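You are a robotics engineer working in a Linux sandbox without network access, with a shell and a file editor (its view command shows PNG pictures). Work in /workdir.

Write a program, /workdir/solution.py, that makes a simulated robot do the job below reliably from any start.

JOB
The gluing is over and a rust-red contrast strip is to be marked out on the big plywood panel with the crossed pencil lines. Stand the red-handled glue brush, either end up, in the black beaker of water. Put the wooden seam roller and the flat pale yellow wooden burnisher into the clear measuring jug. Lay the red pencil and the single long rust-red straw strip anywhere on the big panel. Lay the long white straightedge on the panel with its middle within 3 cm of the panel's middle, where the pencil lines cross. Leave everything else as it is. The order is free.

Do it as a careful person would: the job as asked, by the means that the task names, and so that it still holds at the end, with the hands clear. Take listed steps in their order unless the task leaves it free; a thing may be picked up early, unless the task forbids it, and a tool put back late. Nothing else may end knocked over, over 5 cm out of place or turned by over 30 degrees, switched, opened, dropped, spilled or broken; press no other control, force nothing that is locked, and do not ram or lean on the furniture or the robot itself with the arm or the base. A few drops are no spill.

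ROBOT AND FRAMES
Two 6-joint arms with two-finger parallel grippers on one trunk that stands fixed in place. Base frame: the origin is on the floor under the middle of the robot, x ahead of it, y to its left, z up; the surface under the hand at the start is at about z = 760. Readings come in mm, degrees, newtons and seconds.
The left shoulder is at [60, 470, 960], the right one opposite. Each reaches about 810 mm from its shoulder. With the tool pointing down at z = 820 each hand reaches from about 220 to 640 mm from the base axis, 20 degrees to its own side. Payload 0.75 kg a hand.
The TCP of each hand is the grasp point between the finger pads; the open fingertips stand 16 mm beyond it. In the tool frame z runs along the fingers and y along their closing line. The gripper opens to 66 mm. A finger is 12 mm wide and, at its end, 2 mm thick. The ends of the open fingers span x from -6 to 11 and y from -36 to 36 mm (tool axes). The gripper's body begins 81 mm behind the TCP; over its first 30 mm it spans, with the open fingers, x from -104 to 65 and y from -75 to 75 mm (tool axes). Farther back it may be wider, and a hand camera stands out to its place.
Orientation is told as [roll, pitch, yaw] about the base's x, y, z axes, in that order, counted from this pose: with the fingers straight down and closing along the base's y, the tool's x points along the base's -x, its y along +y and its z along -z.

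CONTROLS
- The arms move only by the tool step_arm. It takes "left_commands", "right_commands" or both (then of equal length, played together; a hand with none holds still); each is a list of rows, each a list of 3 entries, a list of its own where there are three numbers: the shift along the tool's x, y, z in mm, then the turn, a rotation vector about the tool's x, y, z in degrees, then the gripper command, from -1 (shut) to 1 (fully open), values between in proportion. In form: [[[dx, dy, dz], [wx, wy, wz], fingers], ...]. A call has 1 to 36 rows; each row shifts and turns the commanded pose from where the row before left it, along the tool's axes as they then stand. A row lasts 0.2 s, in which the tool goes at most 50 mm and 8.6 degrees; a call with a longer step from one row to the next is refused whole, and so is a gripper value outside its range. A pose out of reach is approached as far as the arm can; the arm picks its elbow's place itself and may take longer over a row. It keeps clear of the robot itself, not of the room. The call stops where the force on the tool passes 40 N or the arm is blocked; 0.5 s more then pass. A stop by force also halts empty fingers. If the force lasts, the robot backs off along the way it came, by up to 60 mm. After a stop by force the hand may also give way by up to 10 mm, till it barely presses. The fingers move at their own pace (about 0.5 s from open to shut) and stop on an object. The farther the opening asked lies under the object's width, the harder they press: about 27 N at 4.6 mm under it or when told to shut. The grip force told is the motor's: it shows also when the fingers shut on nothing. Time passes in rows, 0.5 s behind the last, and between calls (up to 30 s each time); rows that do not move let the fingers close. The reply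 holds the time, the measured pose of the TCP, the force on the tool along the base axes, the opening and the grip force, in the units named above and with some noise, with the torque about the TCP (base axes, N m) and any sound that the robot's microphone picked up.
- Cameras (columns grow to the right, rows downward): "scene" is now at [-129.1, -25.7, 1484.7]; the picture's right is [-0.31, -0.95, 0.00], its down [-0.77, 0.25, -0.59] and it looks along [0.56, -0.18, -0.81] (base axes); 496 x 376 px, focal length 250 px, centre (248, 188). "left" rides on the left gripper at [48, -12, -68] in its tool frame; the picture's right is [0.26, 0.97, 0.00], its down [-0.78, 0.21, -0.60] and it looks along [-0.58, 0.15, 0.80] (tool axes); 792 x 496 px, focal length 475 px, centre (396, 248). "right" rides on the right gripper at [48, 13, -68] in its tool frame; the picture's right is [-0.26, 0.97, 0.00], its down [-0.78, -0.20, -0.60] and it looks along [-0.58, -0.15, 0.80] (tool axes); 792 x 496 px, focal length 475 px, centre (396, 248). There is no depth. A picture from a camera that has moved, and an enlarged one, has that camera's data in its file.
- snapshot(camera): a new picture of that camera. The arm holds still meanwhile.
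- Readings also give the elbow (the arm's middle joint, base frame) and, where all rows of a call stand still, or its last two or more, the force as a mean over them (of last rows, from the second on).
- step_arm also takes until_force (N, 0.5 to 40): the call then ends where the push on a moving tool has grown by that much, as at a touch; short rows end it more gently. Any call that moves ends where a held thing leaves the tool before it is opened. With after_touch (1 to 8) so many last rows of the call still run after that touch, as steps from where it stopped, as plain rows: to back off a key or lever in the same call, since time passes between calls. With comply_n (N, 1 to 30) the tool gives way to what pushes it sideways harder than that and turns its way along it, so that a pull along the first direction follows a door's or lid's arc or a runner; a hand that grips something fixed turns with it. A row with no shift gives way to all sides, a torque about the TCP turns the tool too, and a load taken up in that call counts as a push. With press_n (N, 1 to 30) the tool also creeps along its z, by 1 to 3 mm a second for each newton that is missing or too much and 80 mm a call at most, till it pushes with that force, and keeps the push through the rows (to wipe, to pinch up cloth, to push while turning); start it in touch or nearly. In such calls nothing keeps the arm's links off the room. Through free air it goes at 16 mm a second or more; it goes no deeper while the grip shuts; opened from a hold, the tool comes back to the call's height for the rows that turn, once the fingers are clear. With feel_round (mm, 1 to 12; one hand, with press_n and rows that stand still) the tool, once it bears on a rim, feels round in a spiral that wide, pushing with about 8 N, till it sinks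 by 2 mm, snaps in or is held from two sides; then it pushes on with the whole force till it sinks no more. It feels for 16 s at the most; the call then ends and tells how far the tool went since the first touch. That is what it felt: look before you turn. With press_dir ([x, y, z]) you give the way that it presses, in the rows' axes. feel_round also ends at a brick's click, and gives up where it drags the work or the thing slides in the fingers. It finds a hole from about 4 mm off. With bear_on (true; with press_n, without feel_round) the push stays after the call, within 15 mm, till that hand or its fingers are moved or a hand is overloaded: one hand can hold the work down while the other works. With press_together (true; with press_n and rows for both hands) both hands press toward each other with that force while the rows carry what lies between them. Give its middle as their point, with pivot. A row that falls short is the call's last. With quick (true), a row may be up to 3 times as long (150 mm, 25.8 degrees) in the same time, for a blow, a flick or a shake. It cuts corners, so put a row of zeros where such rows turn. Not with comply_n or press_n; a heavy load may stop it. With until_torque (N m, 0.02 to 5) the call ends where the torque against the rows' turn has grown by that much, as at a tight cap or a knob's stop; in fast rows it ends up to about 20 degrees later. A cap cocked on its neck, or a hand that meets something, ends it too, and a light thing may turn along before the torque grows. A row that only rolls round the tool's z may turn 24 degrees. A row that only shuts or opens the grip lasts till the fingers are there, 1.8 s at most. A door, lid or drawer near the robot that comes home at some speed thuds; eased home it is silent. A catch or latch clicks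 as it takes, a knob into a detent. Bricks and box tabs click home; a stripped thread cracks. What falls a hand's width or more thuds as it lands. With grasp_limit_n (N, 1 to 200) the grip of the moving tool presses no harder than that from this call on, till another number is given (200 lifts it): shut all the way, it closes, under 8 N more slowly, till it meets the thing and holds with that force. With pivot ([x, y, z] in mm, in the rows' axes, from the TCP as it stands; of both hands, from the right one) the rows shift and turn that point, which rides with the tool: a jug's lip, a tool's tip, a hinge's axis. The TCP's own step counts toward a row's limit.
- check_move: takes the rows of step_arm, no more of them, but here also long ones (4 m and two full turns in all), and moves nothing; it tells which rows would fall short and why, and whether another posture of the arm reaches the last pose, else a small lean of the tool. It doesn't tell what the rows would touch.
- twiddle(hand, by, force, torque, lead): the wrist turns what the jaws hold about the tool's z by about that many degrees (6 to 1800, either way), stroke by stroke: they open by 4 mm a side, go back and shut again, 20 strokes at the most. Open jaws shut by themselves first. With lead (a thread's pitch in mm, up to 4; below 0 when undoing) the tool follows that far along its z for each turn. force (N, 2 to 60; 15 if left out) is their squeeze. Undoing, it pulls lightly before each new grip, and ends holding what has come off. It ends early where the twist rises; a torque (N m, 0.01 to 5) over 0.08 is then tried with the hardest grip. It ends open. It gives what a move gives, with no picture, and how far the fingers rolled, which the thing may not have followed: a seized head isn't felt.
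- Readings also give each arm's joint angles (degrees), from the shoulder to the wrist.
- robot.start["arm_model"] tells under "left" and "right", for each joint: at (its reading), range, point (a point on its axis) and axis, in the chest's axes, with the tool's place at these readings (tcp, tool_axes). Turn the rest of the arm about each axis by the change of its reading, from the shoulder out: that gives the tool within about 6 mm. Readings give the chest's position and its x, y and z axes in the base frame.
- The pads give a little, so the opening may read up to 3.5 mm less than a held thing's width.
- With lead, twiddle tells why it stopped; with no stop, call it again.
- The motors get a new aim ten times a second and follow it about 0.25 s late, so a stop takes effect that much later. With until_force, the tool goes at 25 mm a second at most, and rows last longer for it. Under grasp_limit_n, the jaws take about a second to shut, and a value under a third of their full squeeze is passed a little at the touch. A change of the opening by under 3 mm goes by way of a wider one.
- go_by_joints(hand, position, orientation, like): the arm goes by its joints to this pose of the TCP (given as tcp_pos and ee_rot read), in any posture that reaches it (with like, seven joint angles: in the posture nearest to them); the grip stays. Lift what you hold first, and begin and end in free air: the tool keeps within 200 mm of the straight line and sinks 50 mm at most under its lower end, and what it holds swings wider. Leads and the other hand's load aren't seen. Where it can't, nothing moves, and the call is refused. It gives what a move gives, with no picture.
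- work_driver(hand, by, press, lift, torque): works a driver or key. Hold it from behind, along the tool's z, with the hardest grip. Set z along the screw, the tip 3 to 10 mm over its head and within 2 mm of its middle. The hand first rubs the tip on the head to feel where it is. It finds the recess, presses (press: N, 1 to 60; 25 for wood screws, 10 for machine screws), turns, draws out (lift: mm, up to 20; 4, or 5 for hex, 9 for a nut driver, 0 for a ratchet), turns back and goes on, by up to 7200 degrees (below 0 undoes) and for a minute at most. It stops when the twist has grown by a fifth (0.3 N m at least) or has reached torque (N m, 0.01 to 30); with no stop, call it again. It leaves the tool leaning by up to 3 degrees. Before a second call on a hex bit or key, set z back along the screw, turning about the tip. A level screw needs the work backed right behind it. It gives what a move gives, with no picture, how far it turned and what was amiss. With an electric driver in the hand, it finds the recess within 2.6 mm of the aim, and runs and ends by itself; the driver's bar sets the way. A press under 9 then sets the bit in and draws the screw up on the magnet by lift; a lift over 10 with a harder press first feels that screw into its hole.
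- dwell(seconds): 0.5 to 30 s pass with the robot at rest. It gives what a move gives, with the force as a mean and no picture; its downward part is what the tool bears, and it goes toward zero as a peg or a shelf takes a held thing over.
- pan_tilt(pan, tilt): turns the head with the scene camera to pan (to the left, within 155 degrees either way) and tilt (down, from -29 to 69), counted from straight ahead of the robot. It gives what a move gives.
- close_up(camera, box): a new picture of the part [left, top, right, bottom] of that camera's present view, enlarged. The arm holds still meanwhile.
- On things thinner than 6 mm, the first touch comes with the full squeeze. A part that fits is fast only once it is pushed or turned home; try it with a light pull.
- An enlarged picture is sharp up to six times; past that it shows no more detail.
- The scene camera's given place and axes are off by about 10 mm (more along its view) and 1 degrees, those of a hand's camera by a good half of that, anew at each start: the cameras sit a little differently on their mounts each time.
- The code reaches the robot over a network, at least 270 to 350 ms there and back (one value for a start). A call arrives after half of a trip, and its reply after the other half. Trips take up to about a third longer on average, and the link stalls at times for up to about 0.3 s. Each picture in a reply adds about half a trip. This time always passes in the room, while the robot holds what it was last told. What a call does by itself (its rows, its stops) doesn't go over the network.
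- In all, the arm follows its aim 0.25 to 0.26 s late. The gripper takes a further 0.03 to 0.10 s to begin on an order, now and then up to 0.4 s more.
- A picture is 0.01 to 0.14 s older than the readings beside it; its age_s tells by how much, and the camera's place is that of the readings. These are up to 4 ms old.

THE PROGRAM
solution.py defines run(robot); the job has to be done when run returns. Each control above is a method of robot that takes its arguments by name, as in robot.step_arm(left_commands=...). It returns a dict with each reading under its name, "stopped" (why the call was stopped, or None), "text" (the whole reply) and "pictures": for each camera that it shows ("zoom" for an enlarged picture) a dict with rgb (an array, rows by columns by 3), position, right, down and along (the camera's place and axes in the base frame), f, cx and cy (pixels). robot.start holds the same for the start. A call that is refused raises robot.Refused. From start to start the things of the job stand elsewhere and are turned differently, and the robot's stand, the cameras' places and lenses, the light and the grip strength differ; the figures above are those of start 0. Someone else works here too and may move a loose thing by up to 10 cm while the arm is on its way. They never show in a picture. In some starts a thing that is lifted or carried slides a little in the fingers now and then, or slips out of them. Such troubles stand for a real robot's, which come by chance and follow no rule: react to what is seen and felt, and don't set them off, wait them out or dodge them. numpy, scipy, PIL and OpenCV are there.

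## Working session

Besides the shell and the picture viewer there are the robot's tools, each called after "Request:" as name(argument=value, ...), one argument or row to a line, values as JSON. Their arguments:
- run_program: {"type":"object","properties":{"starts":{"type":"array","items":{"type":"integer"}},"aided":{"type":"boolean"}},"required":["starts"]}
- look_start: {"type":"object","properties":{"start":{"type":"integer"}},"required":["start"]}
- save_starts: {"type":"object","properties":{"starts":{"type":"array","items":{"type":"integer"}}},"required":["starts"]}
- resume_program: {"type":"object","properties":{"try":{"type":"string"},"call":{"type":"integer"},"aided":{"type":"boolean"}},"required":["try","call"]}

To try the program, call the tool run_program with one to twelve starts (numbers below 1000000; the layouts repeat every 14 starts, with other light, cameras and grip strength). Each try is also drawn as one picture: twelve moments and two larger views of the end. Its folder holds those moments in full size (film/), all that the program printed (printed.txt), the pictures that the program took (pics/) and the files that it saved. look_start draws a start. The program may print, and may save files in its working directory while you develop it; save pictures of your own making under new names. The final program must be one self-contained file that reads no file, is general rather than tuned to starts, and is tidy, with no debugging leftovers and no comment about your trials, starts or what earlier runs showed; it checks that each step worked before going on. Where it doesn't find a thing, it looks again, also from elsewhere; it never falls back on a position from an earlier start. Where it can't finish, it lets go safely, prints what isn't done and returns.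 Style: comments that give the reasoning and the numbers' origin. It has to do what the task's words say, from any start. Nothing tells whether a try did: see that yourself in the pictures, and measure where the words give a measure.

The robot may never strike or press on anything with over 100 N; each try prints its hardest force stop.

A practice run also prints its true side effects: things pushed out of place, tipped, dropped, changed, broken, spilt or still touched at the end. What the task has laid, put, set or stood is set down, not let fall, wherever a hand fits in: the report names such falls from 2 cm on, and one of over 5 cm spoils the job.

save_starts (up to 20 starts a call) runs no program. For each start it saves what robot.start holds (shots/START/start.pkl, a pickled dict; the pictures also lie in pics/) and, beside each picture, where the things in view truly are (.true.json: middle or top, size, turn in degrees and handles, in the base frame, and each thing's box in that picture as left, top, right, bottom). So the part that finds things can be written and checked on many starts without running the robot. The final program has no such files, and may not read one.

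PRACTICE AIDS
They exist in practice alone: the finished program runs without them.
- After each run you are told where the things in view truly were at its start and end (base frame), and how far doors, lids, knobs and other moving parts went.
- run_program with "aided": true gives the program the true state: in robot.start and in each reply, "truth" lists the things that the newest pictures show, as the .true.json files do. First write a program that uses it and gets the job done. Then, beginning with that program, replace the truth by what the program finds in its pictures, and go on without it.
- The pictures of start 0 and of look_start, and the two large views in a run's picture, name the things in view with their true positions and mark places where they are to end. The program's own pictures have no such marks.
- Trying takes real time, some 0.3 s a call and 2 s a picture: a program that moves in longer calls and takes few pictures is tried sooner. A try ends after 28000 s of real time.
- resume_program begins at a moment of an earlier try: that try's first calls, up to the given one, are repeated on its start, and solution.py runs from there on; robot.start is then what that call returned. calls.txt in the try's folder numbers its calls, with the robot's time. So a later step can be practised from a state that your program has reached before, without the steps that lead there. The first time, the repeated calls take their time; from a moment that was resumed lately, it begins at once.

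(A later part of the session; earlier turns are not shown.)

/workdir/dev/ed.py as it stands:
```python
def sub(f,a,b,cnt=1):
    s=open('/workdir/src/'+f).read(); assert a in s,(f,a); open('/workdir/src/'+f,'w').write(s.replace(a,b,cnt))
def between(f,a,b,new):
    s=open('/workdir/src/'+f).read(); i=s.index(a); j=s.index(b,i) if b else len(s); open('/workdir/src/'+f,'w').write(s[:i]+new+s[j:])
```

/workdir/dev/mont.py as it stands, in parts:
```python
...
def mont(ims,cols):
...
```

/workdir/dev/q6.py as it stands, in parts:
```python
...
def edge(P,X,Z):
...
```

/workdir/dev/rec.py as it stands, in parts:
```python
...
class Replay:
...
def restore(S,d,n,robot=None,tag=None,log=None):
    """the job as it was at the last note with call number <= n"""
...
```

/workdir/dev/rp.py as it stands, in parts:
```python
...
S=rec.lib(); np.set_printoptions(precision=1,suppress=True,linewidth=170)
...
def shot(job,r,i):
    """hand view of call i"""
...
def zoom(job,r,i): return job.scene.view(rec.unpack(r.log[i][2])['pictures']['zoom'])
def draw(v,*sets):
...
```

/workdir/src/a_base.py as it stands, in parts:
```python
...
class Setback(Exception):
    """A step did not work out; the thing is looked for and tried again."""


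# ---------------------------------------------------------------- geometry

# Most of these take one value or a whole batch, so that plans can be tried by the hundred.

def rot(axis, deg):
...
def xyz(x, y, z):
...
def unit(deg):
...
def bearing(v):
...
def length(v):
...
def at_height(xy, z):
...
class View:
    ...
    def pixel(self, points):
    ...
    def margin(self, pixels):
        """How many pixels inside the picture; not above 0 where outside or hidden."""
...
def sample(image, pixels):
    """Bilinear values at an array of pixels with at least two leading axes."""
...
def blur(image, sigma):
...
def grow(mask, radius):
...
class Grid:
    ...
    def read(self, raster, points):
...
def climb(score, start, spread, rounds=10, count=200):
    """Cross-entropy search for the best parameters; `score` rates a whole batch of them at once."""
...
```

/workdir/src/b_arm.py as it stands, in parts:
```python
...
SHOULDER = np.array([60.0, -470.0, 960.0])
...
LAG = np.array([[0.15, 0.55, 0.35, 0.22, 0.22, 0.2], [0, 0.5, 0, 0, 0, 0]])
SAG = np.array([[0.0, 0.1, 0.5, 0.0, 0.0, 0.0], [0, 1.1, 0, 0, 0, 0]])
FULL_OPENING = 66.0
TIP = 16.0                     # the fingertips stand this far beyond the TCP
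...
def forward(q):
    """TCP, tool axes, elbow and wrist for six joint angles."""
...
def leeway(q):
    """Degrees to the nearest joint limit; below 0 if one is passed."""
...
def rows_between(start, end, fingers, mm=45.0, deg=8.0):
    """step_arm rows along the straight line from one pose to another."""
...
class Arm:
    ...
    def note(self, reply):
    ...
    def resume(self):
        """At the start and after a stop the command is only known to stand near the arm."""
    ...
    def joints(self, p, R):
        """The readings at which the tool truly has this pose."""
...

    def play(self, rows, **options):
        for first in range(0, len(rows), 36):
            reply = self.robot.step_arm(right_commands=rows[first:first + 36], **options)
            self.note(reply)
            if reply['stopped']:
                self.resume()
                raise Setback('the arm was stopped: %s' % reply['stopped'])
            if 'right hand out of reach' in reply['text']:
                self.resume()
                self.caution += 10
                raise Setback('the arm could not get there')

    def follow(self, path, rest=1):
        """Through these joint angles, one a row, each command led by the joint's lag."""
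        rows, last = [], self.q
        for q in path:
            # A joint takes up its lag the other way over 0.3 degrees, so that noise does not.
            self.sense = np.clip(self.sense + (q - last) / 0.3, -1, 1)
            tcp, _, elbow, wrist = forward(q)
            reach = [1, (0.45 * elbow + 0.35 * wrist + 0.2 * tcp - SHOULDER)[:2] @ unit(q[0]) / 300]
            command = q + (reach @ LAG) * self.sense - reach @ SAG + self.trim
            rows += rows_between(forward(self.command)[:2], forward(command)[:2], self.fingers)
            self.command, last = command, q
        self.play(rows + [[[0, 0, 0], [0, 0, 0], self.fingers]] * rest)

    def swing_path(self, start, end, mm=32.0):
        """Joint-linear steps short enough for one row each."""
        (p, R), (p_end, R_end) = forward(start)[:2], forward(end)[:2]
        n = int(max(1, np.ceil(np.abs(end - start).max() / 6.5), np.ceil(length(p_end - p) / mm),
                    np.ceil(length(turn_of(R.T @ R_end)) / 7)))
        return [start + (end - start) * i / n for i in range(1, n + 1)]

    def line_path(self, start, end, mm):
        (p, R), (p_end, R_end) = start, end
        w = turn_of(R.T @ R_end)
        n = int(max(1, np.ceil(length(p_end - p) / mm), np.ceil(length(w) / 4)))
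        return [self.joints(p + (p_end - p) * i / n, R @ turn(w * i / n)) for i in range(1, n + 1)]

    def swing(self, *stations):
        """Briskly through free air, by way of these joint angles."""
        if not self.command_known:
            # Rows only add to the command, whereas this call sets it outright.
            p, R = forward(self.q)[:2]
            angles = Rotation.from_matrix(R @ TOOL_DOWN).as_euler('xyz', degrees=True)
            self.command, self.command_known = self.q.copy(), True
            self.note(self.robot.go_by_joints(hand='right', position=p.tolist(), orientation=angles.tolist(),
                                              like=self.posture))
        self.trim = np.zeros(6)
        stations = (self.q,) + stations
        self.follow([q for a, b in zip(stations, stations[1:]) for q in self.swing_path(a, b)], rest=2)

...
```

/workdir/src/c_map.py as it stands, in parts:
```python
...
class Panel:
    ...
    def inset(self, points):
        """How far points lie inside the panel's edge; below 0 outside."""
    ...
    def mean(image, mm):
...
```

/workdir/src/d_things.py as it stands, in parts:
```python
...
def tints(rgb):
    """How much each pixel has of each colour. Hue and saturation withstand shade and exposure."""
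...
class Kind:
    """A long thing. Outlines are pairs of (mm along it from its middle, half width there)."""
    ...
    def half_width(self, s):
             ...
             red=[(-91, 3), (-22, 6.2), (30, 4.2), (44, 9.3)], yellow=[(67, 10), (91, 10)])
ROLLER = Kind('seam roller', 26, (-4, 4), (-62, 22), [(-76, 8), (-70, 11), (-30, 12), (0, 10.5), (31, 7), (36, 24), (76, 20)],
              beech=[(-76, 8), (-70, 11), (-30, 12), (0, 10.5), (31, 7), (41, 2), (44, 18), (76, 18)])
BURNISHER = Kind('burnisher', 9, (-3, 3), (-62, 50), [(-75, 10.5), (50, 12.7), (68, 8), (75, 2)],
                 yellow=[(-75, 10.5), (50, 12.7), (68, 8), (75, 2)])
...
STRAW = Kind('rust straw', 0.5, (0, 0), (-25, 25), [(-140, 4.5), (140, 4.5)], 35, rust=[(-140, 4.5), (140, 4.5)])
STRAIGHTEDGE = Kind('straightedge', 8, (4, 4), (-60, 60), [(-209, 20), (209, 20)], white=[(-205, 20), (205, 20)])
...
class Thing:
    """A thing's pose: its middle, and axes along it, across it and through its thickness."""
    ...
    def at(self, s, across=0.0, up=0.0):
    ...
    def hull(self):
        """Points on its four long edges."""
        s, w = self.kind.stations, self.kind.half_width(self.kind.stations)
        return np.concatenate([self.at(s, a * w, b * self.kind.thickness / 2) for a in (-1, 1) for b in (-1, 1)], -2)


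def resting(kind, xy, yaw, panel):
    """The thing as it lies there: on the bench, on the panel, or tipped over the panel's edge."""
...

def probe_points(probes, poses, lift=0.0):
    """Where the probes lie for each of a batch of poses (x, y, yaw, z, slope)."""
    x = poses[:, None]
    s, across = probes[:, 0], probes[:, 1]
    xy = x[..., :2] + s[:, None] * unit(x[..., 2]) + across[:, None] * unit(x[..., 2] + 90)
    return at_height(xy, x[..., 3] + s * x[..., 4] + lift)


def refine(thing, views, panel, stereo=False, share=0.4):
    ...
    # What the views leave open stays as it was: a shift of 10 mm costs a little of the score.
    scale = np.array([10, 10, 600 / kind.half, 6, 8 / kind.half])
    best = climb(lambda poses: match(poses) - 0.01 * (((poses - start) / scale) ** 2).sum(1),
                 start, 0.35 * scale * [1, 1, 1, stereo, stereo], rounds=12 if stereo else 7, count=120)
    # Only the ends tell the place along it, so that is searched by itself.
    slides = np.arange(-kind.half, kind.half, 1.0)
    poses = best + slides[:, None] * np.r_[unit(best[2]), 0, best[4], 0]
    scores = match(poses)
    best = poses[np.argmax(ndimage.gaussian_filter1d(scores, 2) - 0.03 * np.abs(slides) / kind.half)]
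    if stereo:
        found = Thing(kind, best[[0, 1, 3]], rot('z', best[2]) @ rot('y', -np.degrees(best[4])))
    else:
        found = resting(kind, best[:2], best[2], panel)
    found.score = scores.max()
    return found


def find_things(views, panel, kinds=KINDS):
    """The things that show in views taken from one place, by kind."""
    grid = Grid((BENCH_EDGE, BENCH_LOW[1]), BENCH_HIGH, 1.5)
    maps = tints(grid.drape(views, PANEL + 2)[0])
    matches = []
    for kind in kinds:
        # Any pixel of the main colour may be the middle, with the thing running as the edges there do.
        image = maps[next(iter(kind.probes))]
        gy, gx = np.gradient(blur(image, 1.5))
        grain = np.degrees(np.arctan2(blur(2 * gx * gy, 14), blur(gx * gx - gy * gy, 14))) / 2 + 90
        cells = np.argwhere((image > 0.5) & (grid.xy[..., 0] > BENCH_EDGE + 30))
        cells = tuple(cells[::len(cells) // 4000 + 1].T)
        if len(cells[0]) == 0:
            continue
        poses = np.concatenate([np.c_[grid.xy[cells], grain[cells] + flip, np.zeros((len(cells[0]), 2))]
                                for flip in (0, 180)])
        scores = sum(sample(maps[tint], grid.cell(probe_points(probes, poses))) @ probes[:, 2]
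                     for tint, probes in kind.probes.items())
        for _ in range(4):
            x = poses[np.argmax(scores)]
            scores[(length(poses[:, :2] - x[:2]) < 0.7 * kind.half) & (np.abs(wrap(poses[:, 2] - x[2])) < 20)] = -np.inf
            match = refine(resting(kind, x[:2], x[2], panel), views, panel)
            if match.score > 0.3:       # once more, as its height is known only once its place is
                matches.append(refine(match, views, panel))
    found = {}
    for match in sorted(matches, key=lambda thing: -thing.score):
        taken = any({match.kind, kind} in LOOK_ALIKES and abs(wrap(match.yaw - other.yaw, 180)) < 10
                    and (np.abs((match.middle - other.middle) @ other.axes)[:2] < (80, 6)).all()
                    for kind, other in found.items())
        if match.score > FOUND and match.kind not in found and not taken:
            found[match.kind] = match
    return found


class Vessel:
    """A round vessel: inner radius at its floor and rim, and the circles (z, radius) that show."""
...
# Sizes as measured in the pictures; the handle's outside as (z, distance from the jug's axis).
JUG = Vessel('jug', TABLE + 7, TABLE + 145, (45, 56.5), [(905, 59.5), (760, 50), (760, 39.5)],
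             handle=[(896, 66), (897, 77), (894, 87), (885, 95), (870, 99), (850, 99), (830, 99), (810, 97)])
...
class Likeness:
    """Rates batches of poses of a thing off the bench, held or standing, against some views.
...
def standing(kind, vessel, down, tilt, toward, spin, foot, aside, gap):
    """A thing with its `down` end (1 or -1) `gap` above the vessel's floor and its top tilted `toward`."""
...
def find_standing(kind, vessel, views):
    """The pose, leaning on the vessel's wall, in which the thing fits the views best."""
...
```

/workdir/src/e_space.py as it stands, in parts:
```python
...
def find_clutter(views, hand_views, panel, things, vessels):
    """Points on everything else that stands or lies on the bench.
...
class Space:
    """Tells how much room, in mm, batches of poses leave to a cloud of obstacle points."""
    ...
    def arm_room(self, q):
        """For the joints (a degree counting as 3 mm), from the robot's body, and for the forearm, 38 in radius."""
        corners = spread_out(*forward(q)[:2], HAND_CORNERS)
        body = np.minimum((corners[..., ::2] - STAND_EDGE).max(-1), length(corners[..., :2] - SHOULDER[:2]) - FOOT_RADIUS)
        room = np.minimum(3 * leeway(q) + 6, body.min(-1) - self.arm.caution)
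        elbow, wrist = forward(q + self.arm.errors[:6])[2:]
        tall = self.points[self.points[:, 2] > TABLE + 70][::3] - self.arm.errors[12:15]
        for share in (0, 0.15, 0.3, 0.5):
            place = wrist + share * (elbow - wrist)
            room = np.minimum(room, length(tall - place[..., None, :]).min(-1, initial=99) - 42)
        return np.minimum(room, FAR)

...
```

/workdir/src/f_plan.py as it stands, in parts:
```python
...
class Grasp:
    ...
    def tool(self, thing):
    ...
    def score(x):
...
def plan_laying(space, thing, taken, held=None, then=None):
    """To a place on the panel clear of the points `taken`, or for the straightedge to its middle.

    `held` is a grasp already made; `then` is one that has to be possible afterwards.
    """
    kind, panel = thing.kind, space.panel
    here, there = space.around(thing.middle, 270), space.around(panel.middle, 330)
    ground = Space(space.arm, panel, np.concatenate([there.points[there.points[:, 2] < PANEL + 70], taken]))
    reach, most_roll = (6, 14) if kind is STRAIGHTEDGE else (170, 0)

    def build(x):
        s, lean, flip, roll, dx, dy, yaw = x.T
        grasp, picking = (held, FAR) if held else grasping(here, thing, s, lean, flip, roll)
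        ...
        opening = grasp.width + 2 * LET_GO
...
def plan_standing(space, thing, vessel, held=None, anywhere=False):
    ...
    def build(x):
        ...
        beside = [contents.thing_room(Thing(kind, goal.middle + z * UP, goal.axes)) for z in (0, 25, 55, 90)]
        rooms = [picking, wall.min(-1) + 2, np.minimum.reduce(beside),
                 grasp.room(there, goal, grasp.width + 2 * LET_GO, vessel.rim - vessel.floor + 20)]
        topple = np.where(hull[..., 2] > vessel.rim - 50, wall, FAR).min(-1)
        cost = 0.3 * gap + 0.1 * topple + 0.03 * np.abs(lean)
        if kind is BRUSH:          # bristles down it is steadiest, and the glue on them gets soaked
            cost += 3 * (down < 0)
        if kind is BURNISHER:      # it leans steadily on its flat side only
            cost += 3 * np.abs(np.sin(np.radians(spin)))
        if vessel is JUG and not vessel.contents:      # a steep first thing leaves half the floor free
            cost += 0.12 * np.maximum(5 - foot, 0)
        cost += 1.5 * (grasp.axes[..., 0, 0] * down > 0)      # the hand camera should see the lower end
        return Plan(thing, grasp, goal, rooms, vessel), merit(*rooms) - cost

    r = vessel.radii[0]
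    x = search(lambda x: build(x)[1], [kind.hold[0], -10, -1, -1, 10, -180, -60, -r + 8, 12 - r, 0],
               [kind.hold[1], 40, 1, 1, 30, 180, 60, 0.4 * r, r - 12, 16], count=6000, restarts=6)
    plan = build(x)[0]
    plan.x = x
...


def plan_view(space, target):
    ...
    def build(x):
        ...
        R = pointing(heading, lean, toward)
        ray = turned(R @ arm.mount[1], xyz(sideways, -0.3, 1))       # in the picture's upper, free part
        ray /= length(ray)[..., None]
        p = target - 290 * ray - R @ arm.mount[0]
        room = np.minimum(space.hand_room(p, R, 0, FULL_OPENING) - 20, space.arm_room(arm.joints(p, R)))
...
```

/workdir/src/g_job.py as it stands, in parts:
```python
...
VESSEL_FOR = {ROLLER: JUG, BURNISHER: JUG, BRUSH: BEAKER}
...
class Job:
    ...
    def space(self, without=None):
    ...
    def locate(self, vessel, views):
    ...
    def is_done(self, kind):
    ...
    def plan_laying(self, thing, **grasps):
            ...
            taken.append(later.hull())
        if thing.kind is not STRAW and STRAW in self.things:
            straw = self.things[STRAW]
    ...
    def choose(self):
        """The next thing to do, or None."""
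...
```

View /workdir/view/a.png

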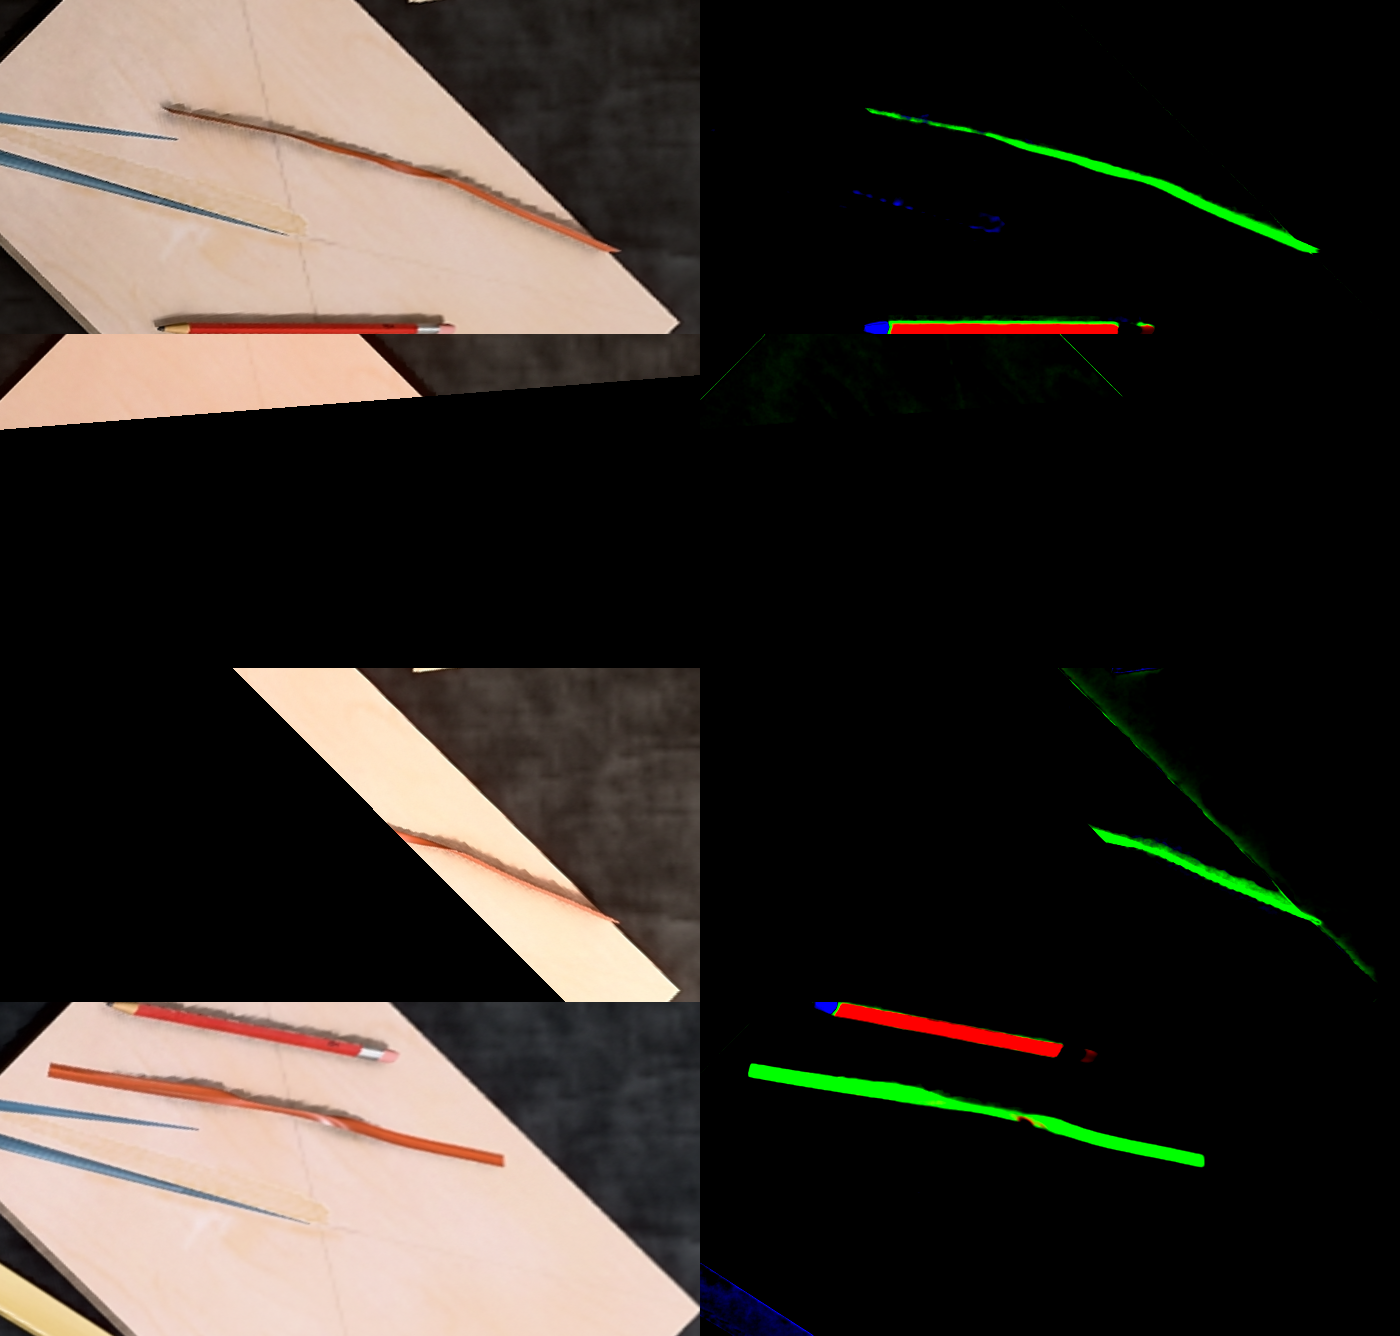

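```bash
cd /workdir; sed -n 299,307p runs/015_start49/notes0.txt; python3 - <<'E'
import sys; sys.path.insert(0,'dev')
from ed import *
between('d_things.py',"ROLLER = Kind(","BURNISHER = Kind(",'''HANDLE = [(-74.5, 3), (-70.5, 10.5), (-27, 12.3), (-10, 11.5), (8, 10), (28.5, 7.5)]
ROLLER = Kind('seam roller', 26, (-4, 4), (-61, 20), HANDLE + [(33, 8), (36, 25), (61, 25), (74.5, 19)],
              beech=HANDLE + [(31, 2), (42, 2), (45, 18), (74.5, 18)])
''')
sub('d_things.py','''        """Points on its four long edges."""
        s, w = self.kind.stations, self.kind.half_width(self.kind.stations)
        return np.concatenate([self.at(s, a * w, b * self.kind.thickness / 2) for a in (-1, 1) for b in (-1, 1)], -2)''',
'''        """Points on its four long edges; seen from the side, its ends are rounded."""
        kind, s = self.kind, self.kind.stations
        half = np.minimum(kind.thickness / 2, kind.thickness / 5 + kind.half - np.abs(s))
        return np.concatenate([self.at(s, a * kind.half_width(s), b * half) for a in (-1, 1) for b in (-1, 1)], -2)''')
sub('d_things.py',"JUG = Vessel('jug', TABLE + 7,","JUG = Vessel('jug', TABLE + 4,")
sub('d_things.py',"- 0.03 * np.abs(slides) / kind.half)]","- 0.0015 * np.abs(slides))]")
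# refine without stereo
between('d_things.py','def probe_points(','def find_things(','''def probe_points(probes, poses, heights):
    """Where the probes lie for each of a batch of poses (x, y, yaw)."""
    x = poses[:, None]
    return at_height(x[..., :2] + probes[:, :1] * unit(x[..., 2]) + probes[:, 1:2] * unit(x[..., 2] + 90), heights)


def refine(thing, views, panel, share=0.4):
    """Fits the outline to the views, which have to show that share of it."""
    kind = thing.kind
    start = np.r_[thing.middle[:2], thing.yaw]
    parts = []
    for view in views:
        for tint, probes in kind.probes.items():
            points = thing.at(probes[:, 0], probes[:, 1])
            seen = view.margin(view.pixel(points)) > 4
            if seen.any():
                view.tints = view.tints or tints(view.rgb)
                far = (((points - view.place) @ thing.axes)[:, :2] * probes[:, 3:]).sum(1) > 0
                image = blur(view.tints[tint], 0.8 * view.f / length(thing.middle - view.place))
                parts.append((view, probes[seen], (points[:, 2] + np.take(kind.flank, far))[seen], image))
    weight = sum((part[1][:, 2] > 0).sum() for part in parts)
    if weight < share * sum((probes[:, 2] > 0).sum() for probes in kind.probes.values()):
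        return Thing(kind, thing.middle, thing.axes, 0.0)

    def match(poses):
        return sum(sample(image, view.pixel(probe_points(probes, poses, heights))) @ probes[:, 2]
                   for view, probes, heights, image in parts) / weight

    # What the views leave open stays as it was: a shift of 10 mm costs a little of the score.
    scale = np.array([10, 10, 600 / kind.half])
    best = climb(lambda poses: match(poses) - 0.01 * (((poses - start) / scale) ** 2).sum(1), start, 0.35 * scale, 7, 120)
    # Only the ends tell the place along it, so that is searched by itself.
    slides = np.arange(-kind.half, kind.half, 1.0)
    poses = best + slides[:, None] * np.r_[unit(best[2]), 0]
    scores = match(poses)
    best = poses[np.argmax(ndimage.gaussian_filter1d(scores, 2) - 0.002 * np.abs((poses - start)[:, :2] @ unit(best[2])))]
    found = resting(kind, best[:2], best[2], panel)
    found.score = scores.max()
    return found


def trace_straw(grid, maps, panel):
    """Bent or on edge, the straw fits its outline no more, but it is still the one long thin rust line."""
    # Fringes of that colour also run along the pencil and along the panel's edge.
    line = (maps['rust'] > 0.5) & ~grow(maps['red'] > 0.5, 2) & (np.abs(panel.inset(grid.xy)) > 2)
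    blobs = ndimage.label(grow(line, 4))[0][line]
    for blob in np.nonzero(np.bincount(blobs) > 200)[0]:
        xy = grid.xy[line][blobs == blob]
        way = np.linalg.svd(xy - xy.mean(0), full_matrices=False)[2][0]
        s = xy @ way
        if 1.6 < np.ptp(s) / STRAW.half < 2.2 and len(xy) * grid.step ** 2 < 14 * np.ptp(s):
            nearest = np.argsort(np.abs(s - (s.min() + s.max()) / 2))[:40]
            return {STRAW: resting(STRAW, xy[nearest].mean(0), bearing(way), panel)}
    return {}


''')
sub('d_things.py','''np.concatenate([np.c_[grid.xy[cells], grain[cells] + flip, np.zeros((len(cells[0]), 2))]
                                for flip in (0, 180)])''','''np.concatenate([np.c_[grid.xy[cells], grain[cells] + flip] for flip in (0, 180)])''')
sub('d_things.py','probe_points(probes, poses))) @','probe_points(probes, poses, PANEL))) @')
sub('d_things.py','''            found[match.kind] = match
    return found''','''            found[match.kind] = match
    if STRAW in kinds and STRAW not in found:
        found.update(trace_straw(grid, maps, panel))
    return found''')
# elbow
sub('b_arm.py','''FULL_OPENING = 66.0''','''# With the elbow bent less than this, friction alone can read as 40 N along the arm.
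STRETCHED = 55.0
FULL_OPENING = 66.0''')
sub('e_space.py',"room = np.minimum(3 * leeway(q) + 6, body.min(-1) - self.arm.caution)","room = np.minimum.reduce([3 * leeway(q) + 6, 10 + 0.7 * (q[..., 2] - STRETCHED), body.min(-1) - self.arm.caution])")
sub('f_plan.py','''    ground = Space(space.arm, panel, np.concatenate([there.points[there.points[:, 2] < PANEL + 70], taken]))
''','''    # The straightedge has no choice of place, and may lie on the straws of the marquetry.
    z = there.points[:, 2]
    low = (z < PANEL + 70) & (z > PANEL + 16 * (kind is STRAIGHTEDGE))
    ground = Space(space.arm, panel, np.concatenate([there.points[low], taken]))
''')
sub('g_job.py','''        if thing.kind is not STRAW and STRAW in self.things:''','''        taken += [other.hull() for kind, other in self.things.items() if kind not in (thing.kind, STRAW)]
        if thing.kind is not STRAW and STRAW in self.things:''')
E
cat > dev/p4.py <<'E'
"""offline: the whole job's plans in a layout"""
import sys,time; from cache import *
np.set_printoptions(precision=1,suppress=True,linewidth=170)
for n in map(int,sys.argv[1:]):
    c=get(n); job=S.Job.__new__(S.Job); job.arm=arm=c.arm; job.panel=c.panel; job.hand_views=c.hand; job.held=None; job.picks=dict.fromkeys(S.KINDS,0)
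    job.things=S.find_things(c.views,c.panel); out=['%.2f'%min(t.score for t in job.things.values()),len(job.things)]
    for V in (S.JUG,S.BEAKER): V.xy=None; V.contents={}; job.locate(V,c.views)
    job.clutter=S.find_clutter(c.views,c.hand,c.panel,job.things.values(),(S.JUG,S.BEAKER)); t0=time.time()
    for it in range(12):
        pl=job.choose()
        if pl is None: break
        k=pl.thing.kind; job.picks[k]+=1; e=[arm.joints(*pl.grasp.tool(t))[2] for t in (pl.thing,pl.goal)]
        out.append('%s%s %.1f(%d,%d)'%(rec.fmt(k)[:5],'>' if pl.vessel else '',pl.room,*e)+(' g%d'%pl.x[-1] if pl.vessel else ''))
        if pl.vessel:
            del job.things[k]; g=pl.goal
            if k is S.ROLLER: g=S.standing(k,pl.vessel,*map(np.float64,(np.sign(pl.x[3]),36,pl.x[5],0,-33,0,0)))
            pl.vessel.contents[k]=g
        else: job.things[k]=pl.goal
    print(n%14,*out,'LEFT',[k.name for k in S.KINDS if not job.is_done(k)],'%.0fs'%(time.time()-t0),flush=True)
E
cd dev; export OMP_NUM_THREADS=1 OPENBLAS_NUM_THREADS=1; (timeout 550 python3 p4.py 14 29 16 17 18 33 20 > /tmp/o1 2>&1 & timeout 550 python3 p4.py 35 22 23 38 25 40 27 > /tmp/o2 2>&1; wait); cat /tmp/o1 /tmp/o2
```

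```text
476 vessel jug [372 92] 0.39
476 vessel beaker [350 -319] 0.35
479 look for straw True
479 plan straight -0.70 [0.27 -20 -0.05 -5.8 -1.1 1.3 0.07]
479 plan straw 9.8 [0.41 3.3 0.94 0.00 -27 -68 13.5]
482 hover [4.1 -2.0 2.5]
483 seen straw 0.59 1.5 -1.3 1.3
484 miss 14 [-0.02 -0.14 0.15]
485 miss 6 [-0.68 1.4 0.18]
0 0.74 6 rolle 8.0(61,63) rolle> 10.2(61,73) g1 burni> 7.3(78,88) g12 brush> 10.0(67,133) g0 strai 10.0(54,93) penci 14.0(116,69) straw 10.0(113,72) LEFT [] 55s
1 0.65 6 rolle 8.1(56,56) rolle> 10.4(110,76) g2 brush> 10.0(73,106) g0 strai 7.8(53,78) penci 12.1(98,73) straw 9.5(97,62) burni> 3.4(65,78) g2 LEFT [] 150s
2 0.67 6 rolle 6.4(53,52) rolle> 6.4(105,75) g0 brush> 10.0(86,104) g0 strai 10.0(84,60) penci 14.0(97,70) straw 9.1(97,61) LEFT ['burnisher'] 150s
3 0.72 6 rolle 8.3(56,56) rolle> 10.3(84,76) g0 brush> 10.0(74,126) g0 strai 10.0(57,75) penci 14.0(89,62) straw 11.5(96,58) burni> 5.0(125,85) g4 LEFT [] 140s
7 0.71 6 rolle 7.0(58,61) rolle> 10.0(60,74) g0 burni> 7.4(93,88) g13 brush> 10.0(90,111) g0 penci 10.2(112,64) strai 5.8(50,85) straw 3.7(109,70) LEFT [] 70s
8 0.70 6 rolle 8.3(58,94) rolle> 10.0(109,74) g4 brush> 10.0(80,145) g0 strai 10.0(58,88) penci 14.0(102,78) straw 10.1(111,69) burni> 3.8(96,76) g3 LEFT [] 167s
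9 0.66 6 rolle 8.1(58,61) rolle> 10.1(86,73) g4 burni> 6.8(52,81) g15 brush> 10.0(86,138) g0 penci 12.7(91,60) straw 10.0(110,69) strai 4.2(48,95) LEFT [] 85s
10 0.69 6 rolle 8.4(54,54) rolle> 10.2(89,76) g5 brush> 10.0(77,104) g0 strai 9.9(56,77) penci 11.5(102,67) straw 10.0(103,56) burni 5.3(76,62) burni> 7.3(87,91) g12 LEFT [] 144s
```

```bash
cd /workdir; python3 - <<'E'
import sys; sys.path.insert(0,'dev')
from ed import *
sub('f_plan.py','''        rooms = [picking, wall.min(-1) + 2, np.minimum.reduce(beside),
''','''        # It does no harm if the thing brushes the wall or what is in there; only the hand must not.
        rooms = [picking, wall.min(-1) + 5, np.minimum.reduce(beside) + 5,
''')
sub('f_plan.py','''        if kind is BURNISHER:      # it leans steadily on its flat side only
            cost += 3 * np.abs(np.sin(np.radians(spin)))
        if vessel is JUG and not vessel.contents:      # a steep first thing leaves half the floor free
            cost += 0.12 * np.maximum(5 - foot, 0)
''','''        if kind is ROLLER:         # wheel up it would block the jug's mouth
            cost += 3 * (down < 0)
''')
sub('f_plan.py','''        if kind is BRUSH:          # bristles down it is steadiest, and the glue on them gets soaked
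            cost += 3 * (down < 0)
        if kind is ROLLER:         # wheel up it would block the jug's mouth
            cost += 3 * (down < 0)
''','''        if kind is not BURNISHER:      # the brush is steadiest bristles down; wheel up, the roller blocks the jug
            cost += 3 * (down < 0)
''')
sub('f_plan.py','''[kind.hold[0], -10, -1, -1, 10, -180, -60, -r + 8, 12 - r, 0],
               [kind.hold[1], 40, 1, 1, 30, 180, 60, 0.4 * r, r - 12, 16]''','''[kind.hold[0], -10, -1, -1, 6, -180, -80, 8 - r, 12 - r, 0],
               [kind.hold[1], 40, 1, 1, 30, 180, 80, 0.6 * r, r - 12, 16]''')
sub('f_plan.py',"xyz(sideways, -0.3, 1))","xyz(sideways, -0.25, 1))")
sub('f_plan.py',"target - 290 * ray","target - 320 * ray")
between('b_arm.py','    def play(self, rows, **options):','    def swing_path(','''    def play(self, rows, **options):
        for first in range(0, len(rows), 36):
            reply = self.robot.step_arm(right_commands=rows[first:first + 36], **options)
            self.note(reply)
            if reply['stopped']:
                self.resume()
                raise Stop(reply['stopped'].split('(the readings')[0])
            if 'right hand out of reach' in reply['text']:
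                self.resume()
                self.caution += 10
                raise Setback('the arm could not get there')

    def rows_through(self, path):
        """Rows through these joint angles, each command led by the joint's lag."""
        rows, last = [], self.q
        for q in path:
            # A joint takes up its lag the other way over 0.3 degrees, so that noise does not.
            self.sense = np.clip(self.sense + (q - last) / 0.3, -1, 1)
            tcp, _, elbow, wrist = forward(q)
            reach = [1, (0.45 * elbow + 0.35 * wrist + 0.2 * tcp - SHOULDER)[:2] @ unit(q[0]) / 300]
            command = q + (reach @ LAG) * self.sense - reach @ SAG + self.trim
            rows += rows_between(forward(self.command)[:2], forward(command)[:2], self.fingers)
            self.command, last = command, q
        return rows + [[[0, 0, 0], [0, 0, 0], self.fingers]] * 2

    def follow(self, path):
        """Along these joint angles, and on again after a stop that friction explains."""
        for again in (True, True, True, False):
            try:
                return self.play(self.rows_through(path))
            except Stop as stop:
                note('stop', stop, self.q)
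                if not (again and 'force' in str(stop) and self.q[2] < STRETCHED + 5):
                    raise
                path = path[np.argmin(length(np.array(path) - self.q)):]

''')
sub('a_base.py','''tried again."""

''','''tried again."""


class Stop(Setback):
    """The robot ended a move by itself."""

''')
import re
for f in ('b_arm.py','g_job.py'):
    s=open('src/'+f).read(); open('src/'+f,'w').write(s.replace(', rest=2)',')'))
E
cd dev; cat > q14.py <<'E'
from rp import *
ims=[]
for d,n,k in (('015_start44',139,S.BRUSH),('015_start49',205,S.BRUSH),('015_start49',160,S.BURNISHER),('015_start46',167,S.ROLLER)):
    d='../runs/'+d; r=rec.Replay(d); job=rec.restore(S,d,n,log=r.log); V=S.VESSEL_FOR[k]
    a=next(i for i in range(n,0,-1) if r.log[i][0]=='snapshot')
    vs=[shot(job,r,a),zoom(job,r,n)]; T=S.find_standing(k,V,vs); print(k.name,T.score,T.middle,T.axes[:,0],[S.Likeness(k,[v],T.middle)(S.Thing(k,T.middle[None],T.axes[None])) for v in vs])
    for v in vs:
        im=draw(v,T.hull()[::2]); c=v.pixel(S.at_height(V.xy,860)).astype(int); h=int(v.f*120/S.length(v.place-S.at_height(V.xy,850)))
        M=np.float32([[180/h,0,180-c[0]*180/h],[0,180/h,180-c[1]*180/h]]); ims.append(cv2.warpAffine(im,M,(360,360)))
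cv2.imwrite('../view/a.png',mont(ims[0::2]+ims[1::2],4))
E
python3 q14.py; export OMP_NUM_THREADS=1 OPENBLAS_NUM_THREADS=1; (timeout 1500 python3 p4.py 14 29 16 17 18 33 20 > /tmp/o1 2>&1 & timeout 1500 python3 p4.py 35 22 23 38 25 40 27 > /tmp/o2 2>&1 &) 
```

```text
glue brush 0.17525194777569555 [ 416.9 -392.7  842. ] [-0.2  0.5 -0.8] [array([0.4]), array([-0.])]
glue brush 0.4365043553025843 [ 358.6 -295.3  844.3] [-0.2 -0.5 -0.9] [array([0.4]), array([0.4])]
burnisher 0.3754853548030608 [381.3  96.1 830.1] [0.5 0.3 0.8] [array([0.4]), array([0.4])]
seam roller 0.3127561313427602 [388.2  88.8 833.5] [-0.4 -0.3 -0.9] [array([0.4]), array([0.3])]
```

View /workdir/view/a.png

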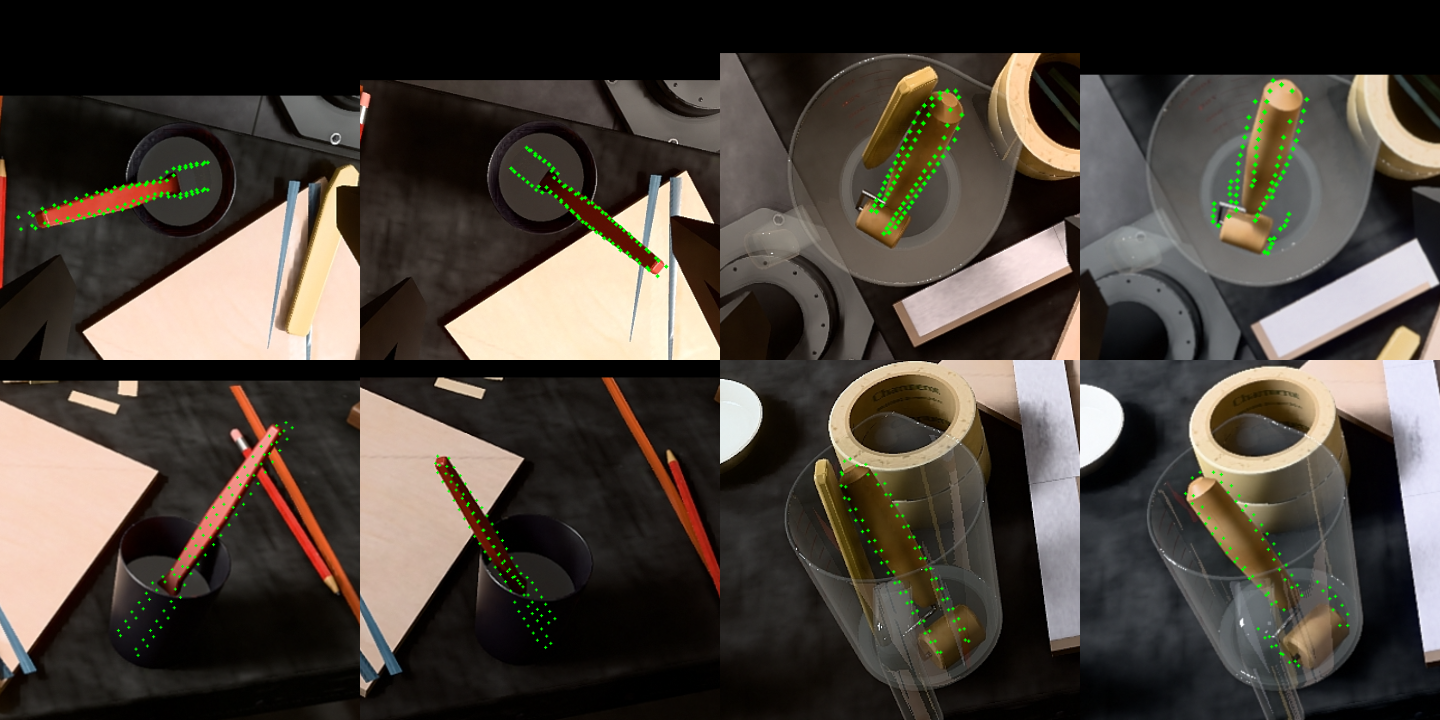

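```bash
cd /workdir; grep -h "vessel" runs/015_start4?/notes0.txt | awk '{ if ($4 ~ /^\[-?[0-9]\./ || $4 ~ /^\[-?[0-9][0-9]?(\.[0-9])?$/) print }' | cut -d' ' -f3- | tr '\n' ';'; echo; grep -h "vessel" runs/015_start4?/notes0.txt | awk '{print $3,$4,$5,$6}' | sort | uniq -c | sort -rn | head -24 | tr '\n' ';'; echo; sleep 240; cat /tmp/o1 /tmp/o2
```

```text
jug [0.07 0.08] 0.40;jug [0.06 0.08] 0.40;beaker [-76 71] 0.10;jug [0.02 -0.01] 0.47;jug [0.03 0.01] 0.47;jug [0.02 -0.00] 0.47;beaker [-49 30] 0.14;jug [0.04 -0.03] 0.51;jug [0.08 -0.03] 0.49;jug [0.04 0.02] 0.41;jug [0.06 0.01] 0.42;jug [0.10 0.03] 0.41;beaker [-0.11 0.01] 0.41;beaker [-0.18 -0.18] 0.40;
     28 jug [426 43] 0.40;     22 jug [372 92] 0.39;     16 beaker [405 -367] 0.31;     15 beaker [350 -319] 0.35;      9 beaker [405 -367] 0.32;      4 beaker [362 -325] 0.39;      3 jug [386 84] 0.46;      3 jug [386 84] 0.41;      3 beaker [350 -319] 0.36;      2 jug [426 43] 0.41;      2 jug [372 92] 0.50;      2 beaker [403 -366] 0.34;      2 beaker [362 -325] 0.37;      2 beaker [350 -319] 0.42;      2 beaker [350 -319] 0.34;      1 jug [386 84] 0.42;      1 jug [372 92] 0.42;      1 jug [0.10 0.03] 0.41;      1 jug [0.08 -0.03] 0.49;      1 jug [0.07 0.08] 0.40;      1 jug [0.06 0.08] 0.40;      1 jug [0.06 0.01] 0.42;      1 jug [0.04 0.02] 0.41;      1 jug [0.04 -0.03] 0.51;
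0 0.74 6 rolle 8.1(62,63) rolle> 9.8(59,74) g5 burni> 7.8(101,76) g13 brush> 10.0(65,120) g0 strai 10.0(54,93) penci 13.4(107,80) straw 10.0(107,63) LEFT [] 51s
1 0.65 6 rolle 8.4(56,55) rolle> 10.5(105,76) g0 burni 6.6(56,63) burni> 8.6(72,84) g11 brush> 10.0(75,115) g0 strai 10.0(56,79) penci 12.7(117,61) straw 9.1(100,66) LEFT [] 60s
2 0.67 6 rolle 6.5(56,55) rolle> 6.8(101,75) g1 burni 7.4(81,58) burni> 10.0(89,79) g7 brush> 10.0(96,153) g0 strai 14.0(85,62) penci 13.5(97,62) straw 8.7(102,55) LEFT [] 52s
3 0.72 6 rolle 8.3(56,57) rolle> 10.3(81,75) g1 burni> 10.0(125,96) g8 brush> 10.0(84,140) g0 strai 10.0(56,75) penci 14.0(75,68) straw 10.0(114,56) LEFT [] 78s
7 0.71 6 rolle 8.1(58,61) rolle> 10.1(62,75) g2 burni> 9.9(93,71) g8 brush> 10.0(81,107) g0 penci 10.2(112,64) strai 5.8(50,85) straw 3.7(109,70) LEFT [] 68s
8 0.70 6 rolle 8.1(56,71) rolle> 10.1(108,74) g6 burni> 6.1(92,67) g2 brush> 10.0(73,113) g0 strai 10.3(56,82) penci 14.0(102,79) straw 8.7(107,62) LEFT [] 46s
9 0.66 6 rolle 8.0(59,58) rolle> 10.1(57,74) g0 burni> 8.4(115,74) g11 brush> 10.0(90,147) g0 penci 12.7(91,60) straw 10.0(110,69) strai 4.2(48,95) LEFT [] 53s
10 0.69 6 rolle 8.2(54,54) rolle> 10.6(86,75) g1 burni> 7.2(92,72) g16 brush> 10.0(88,121) g0 strai 9.9(56,80) penci 12.1(80,61) LEFT ['rust straw'] 73s
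```

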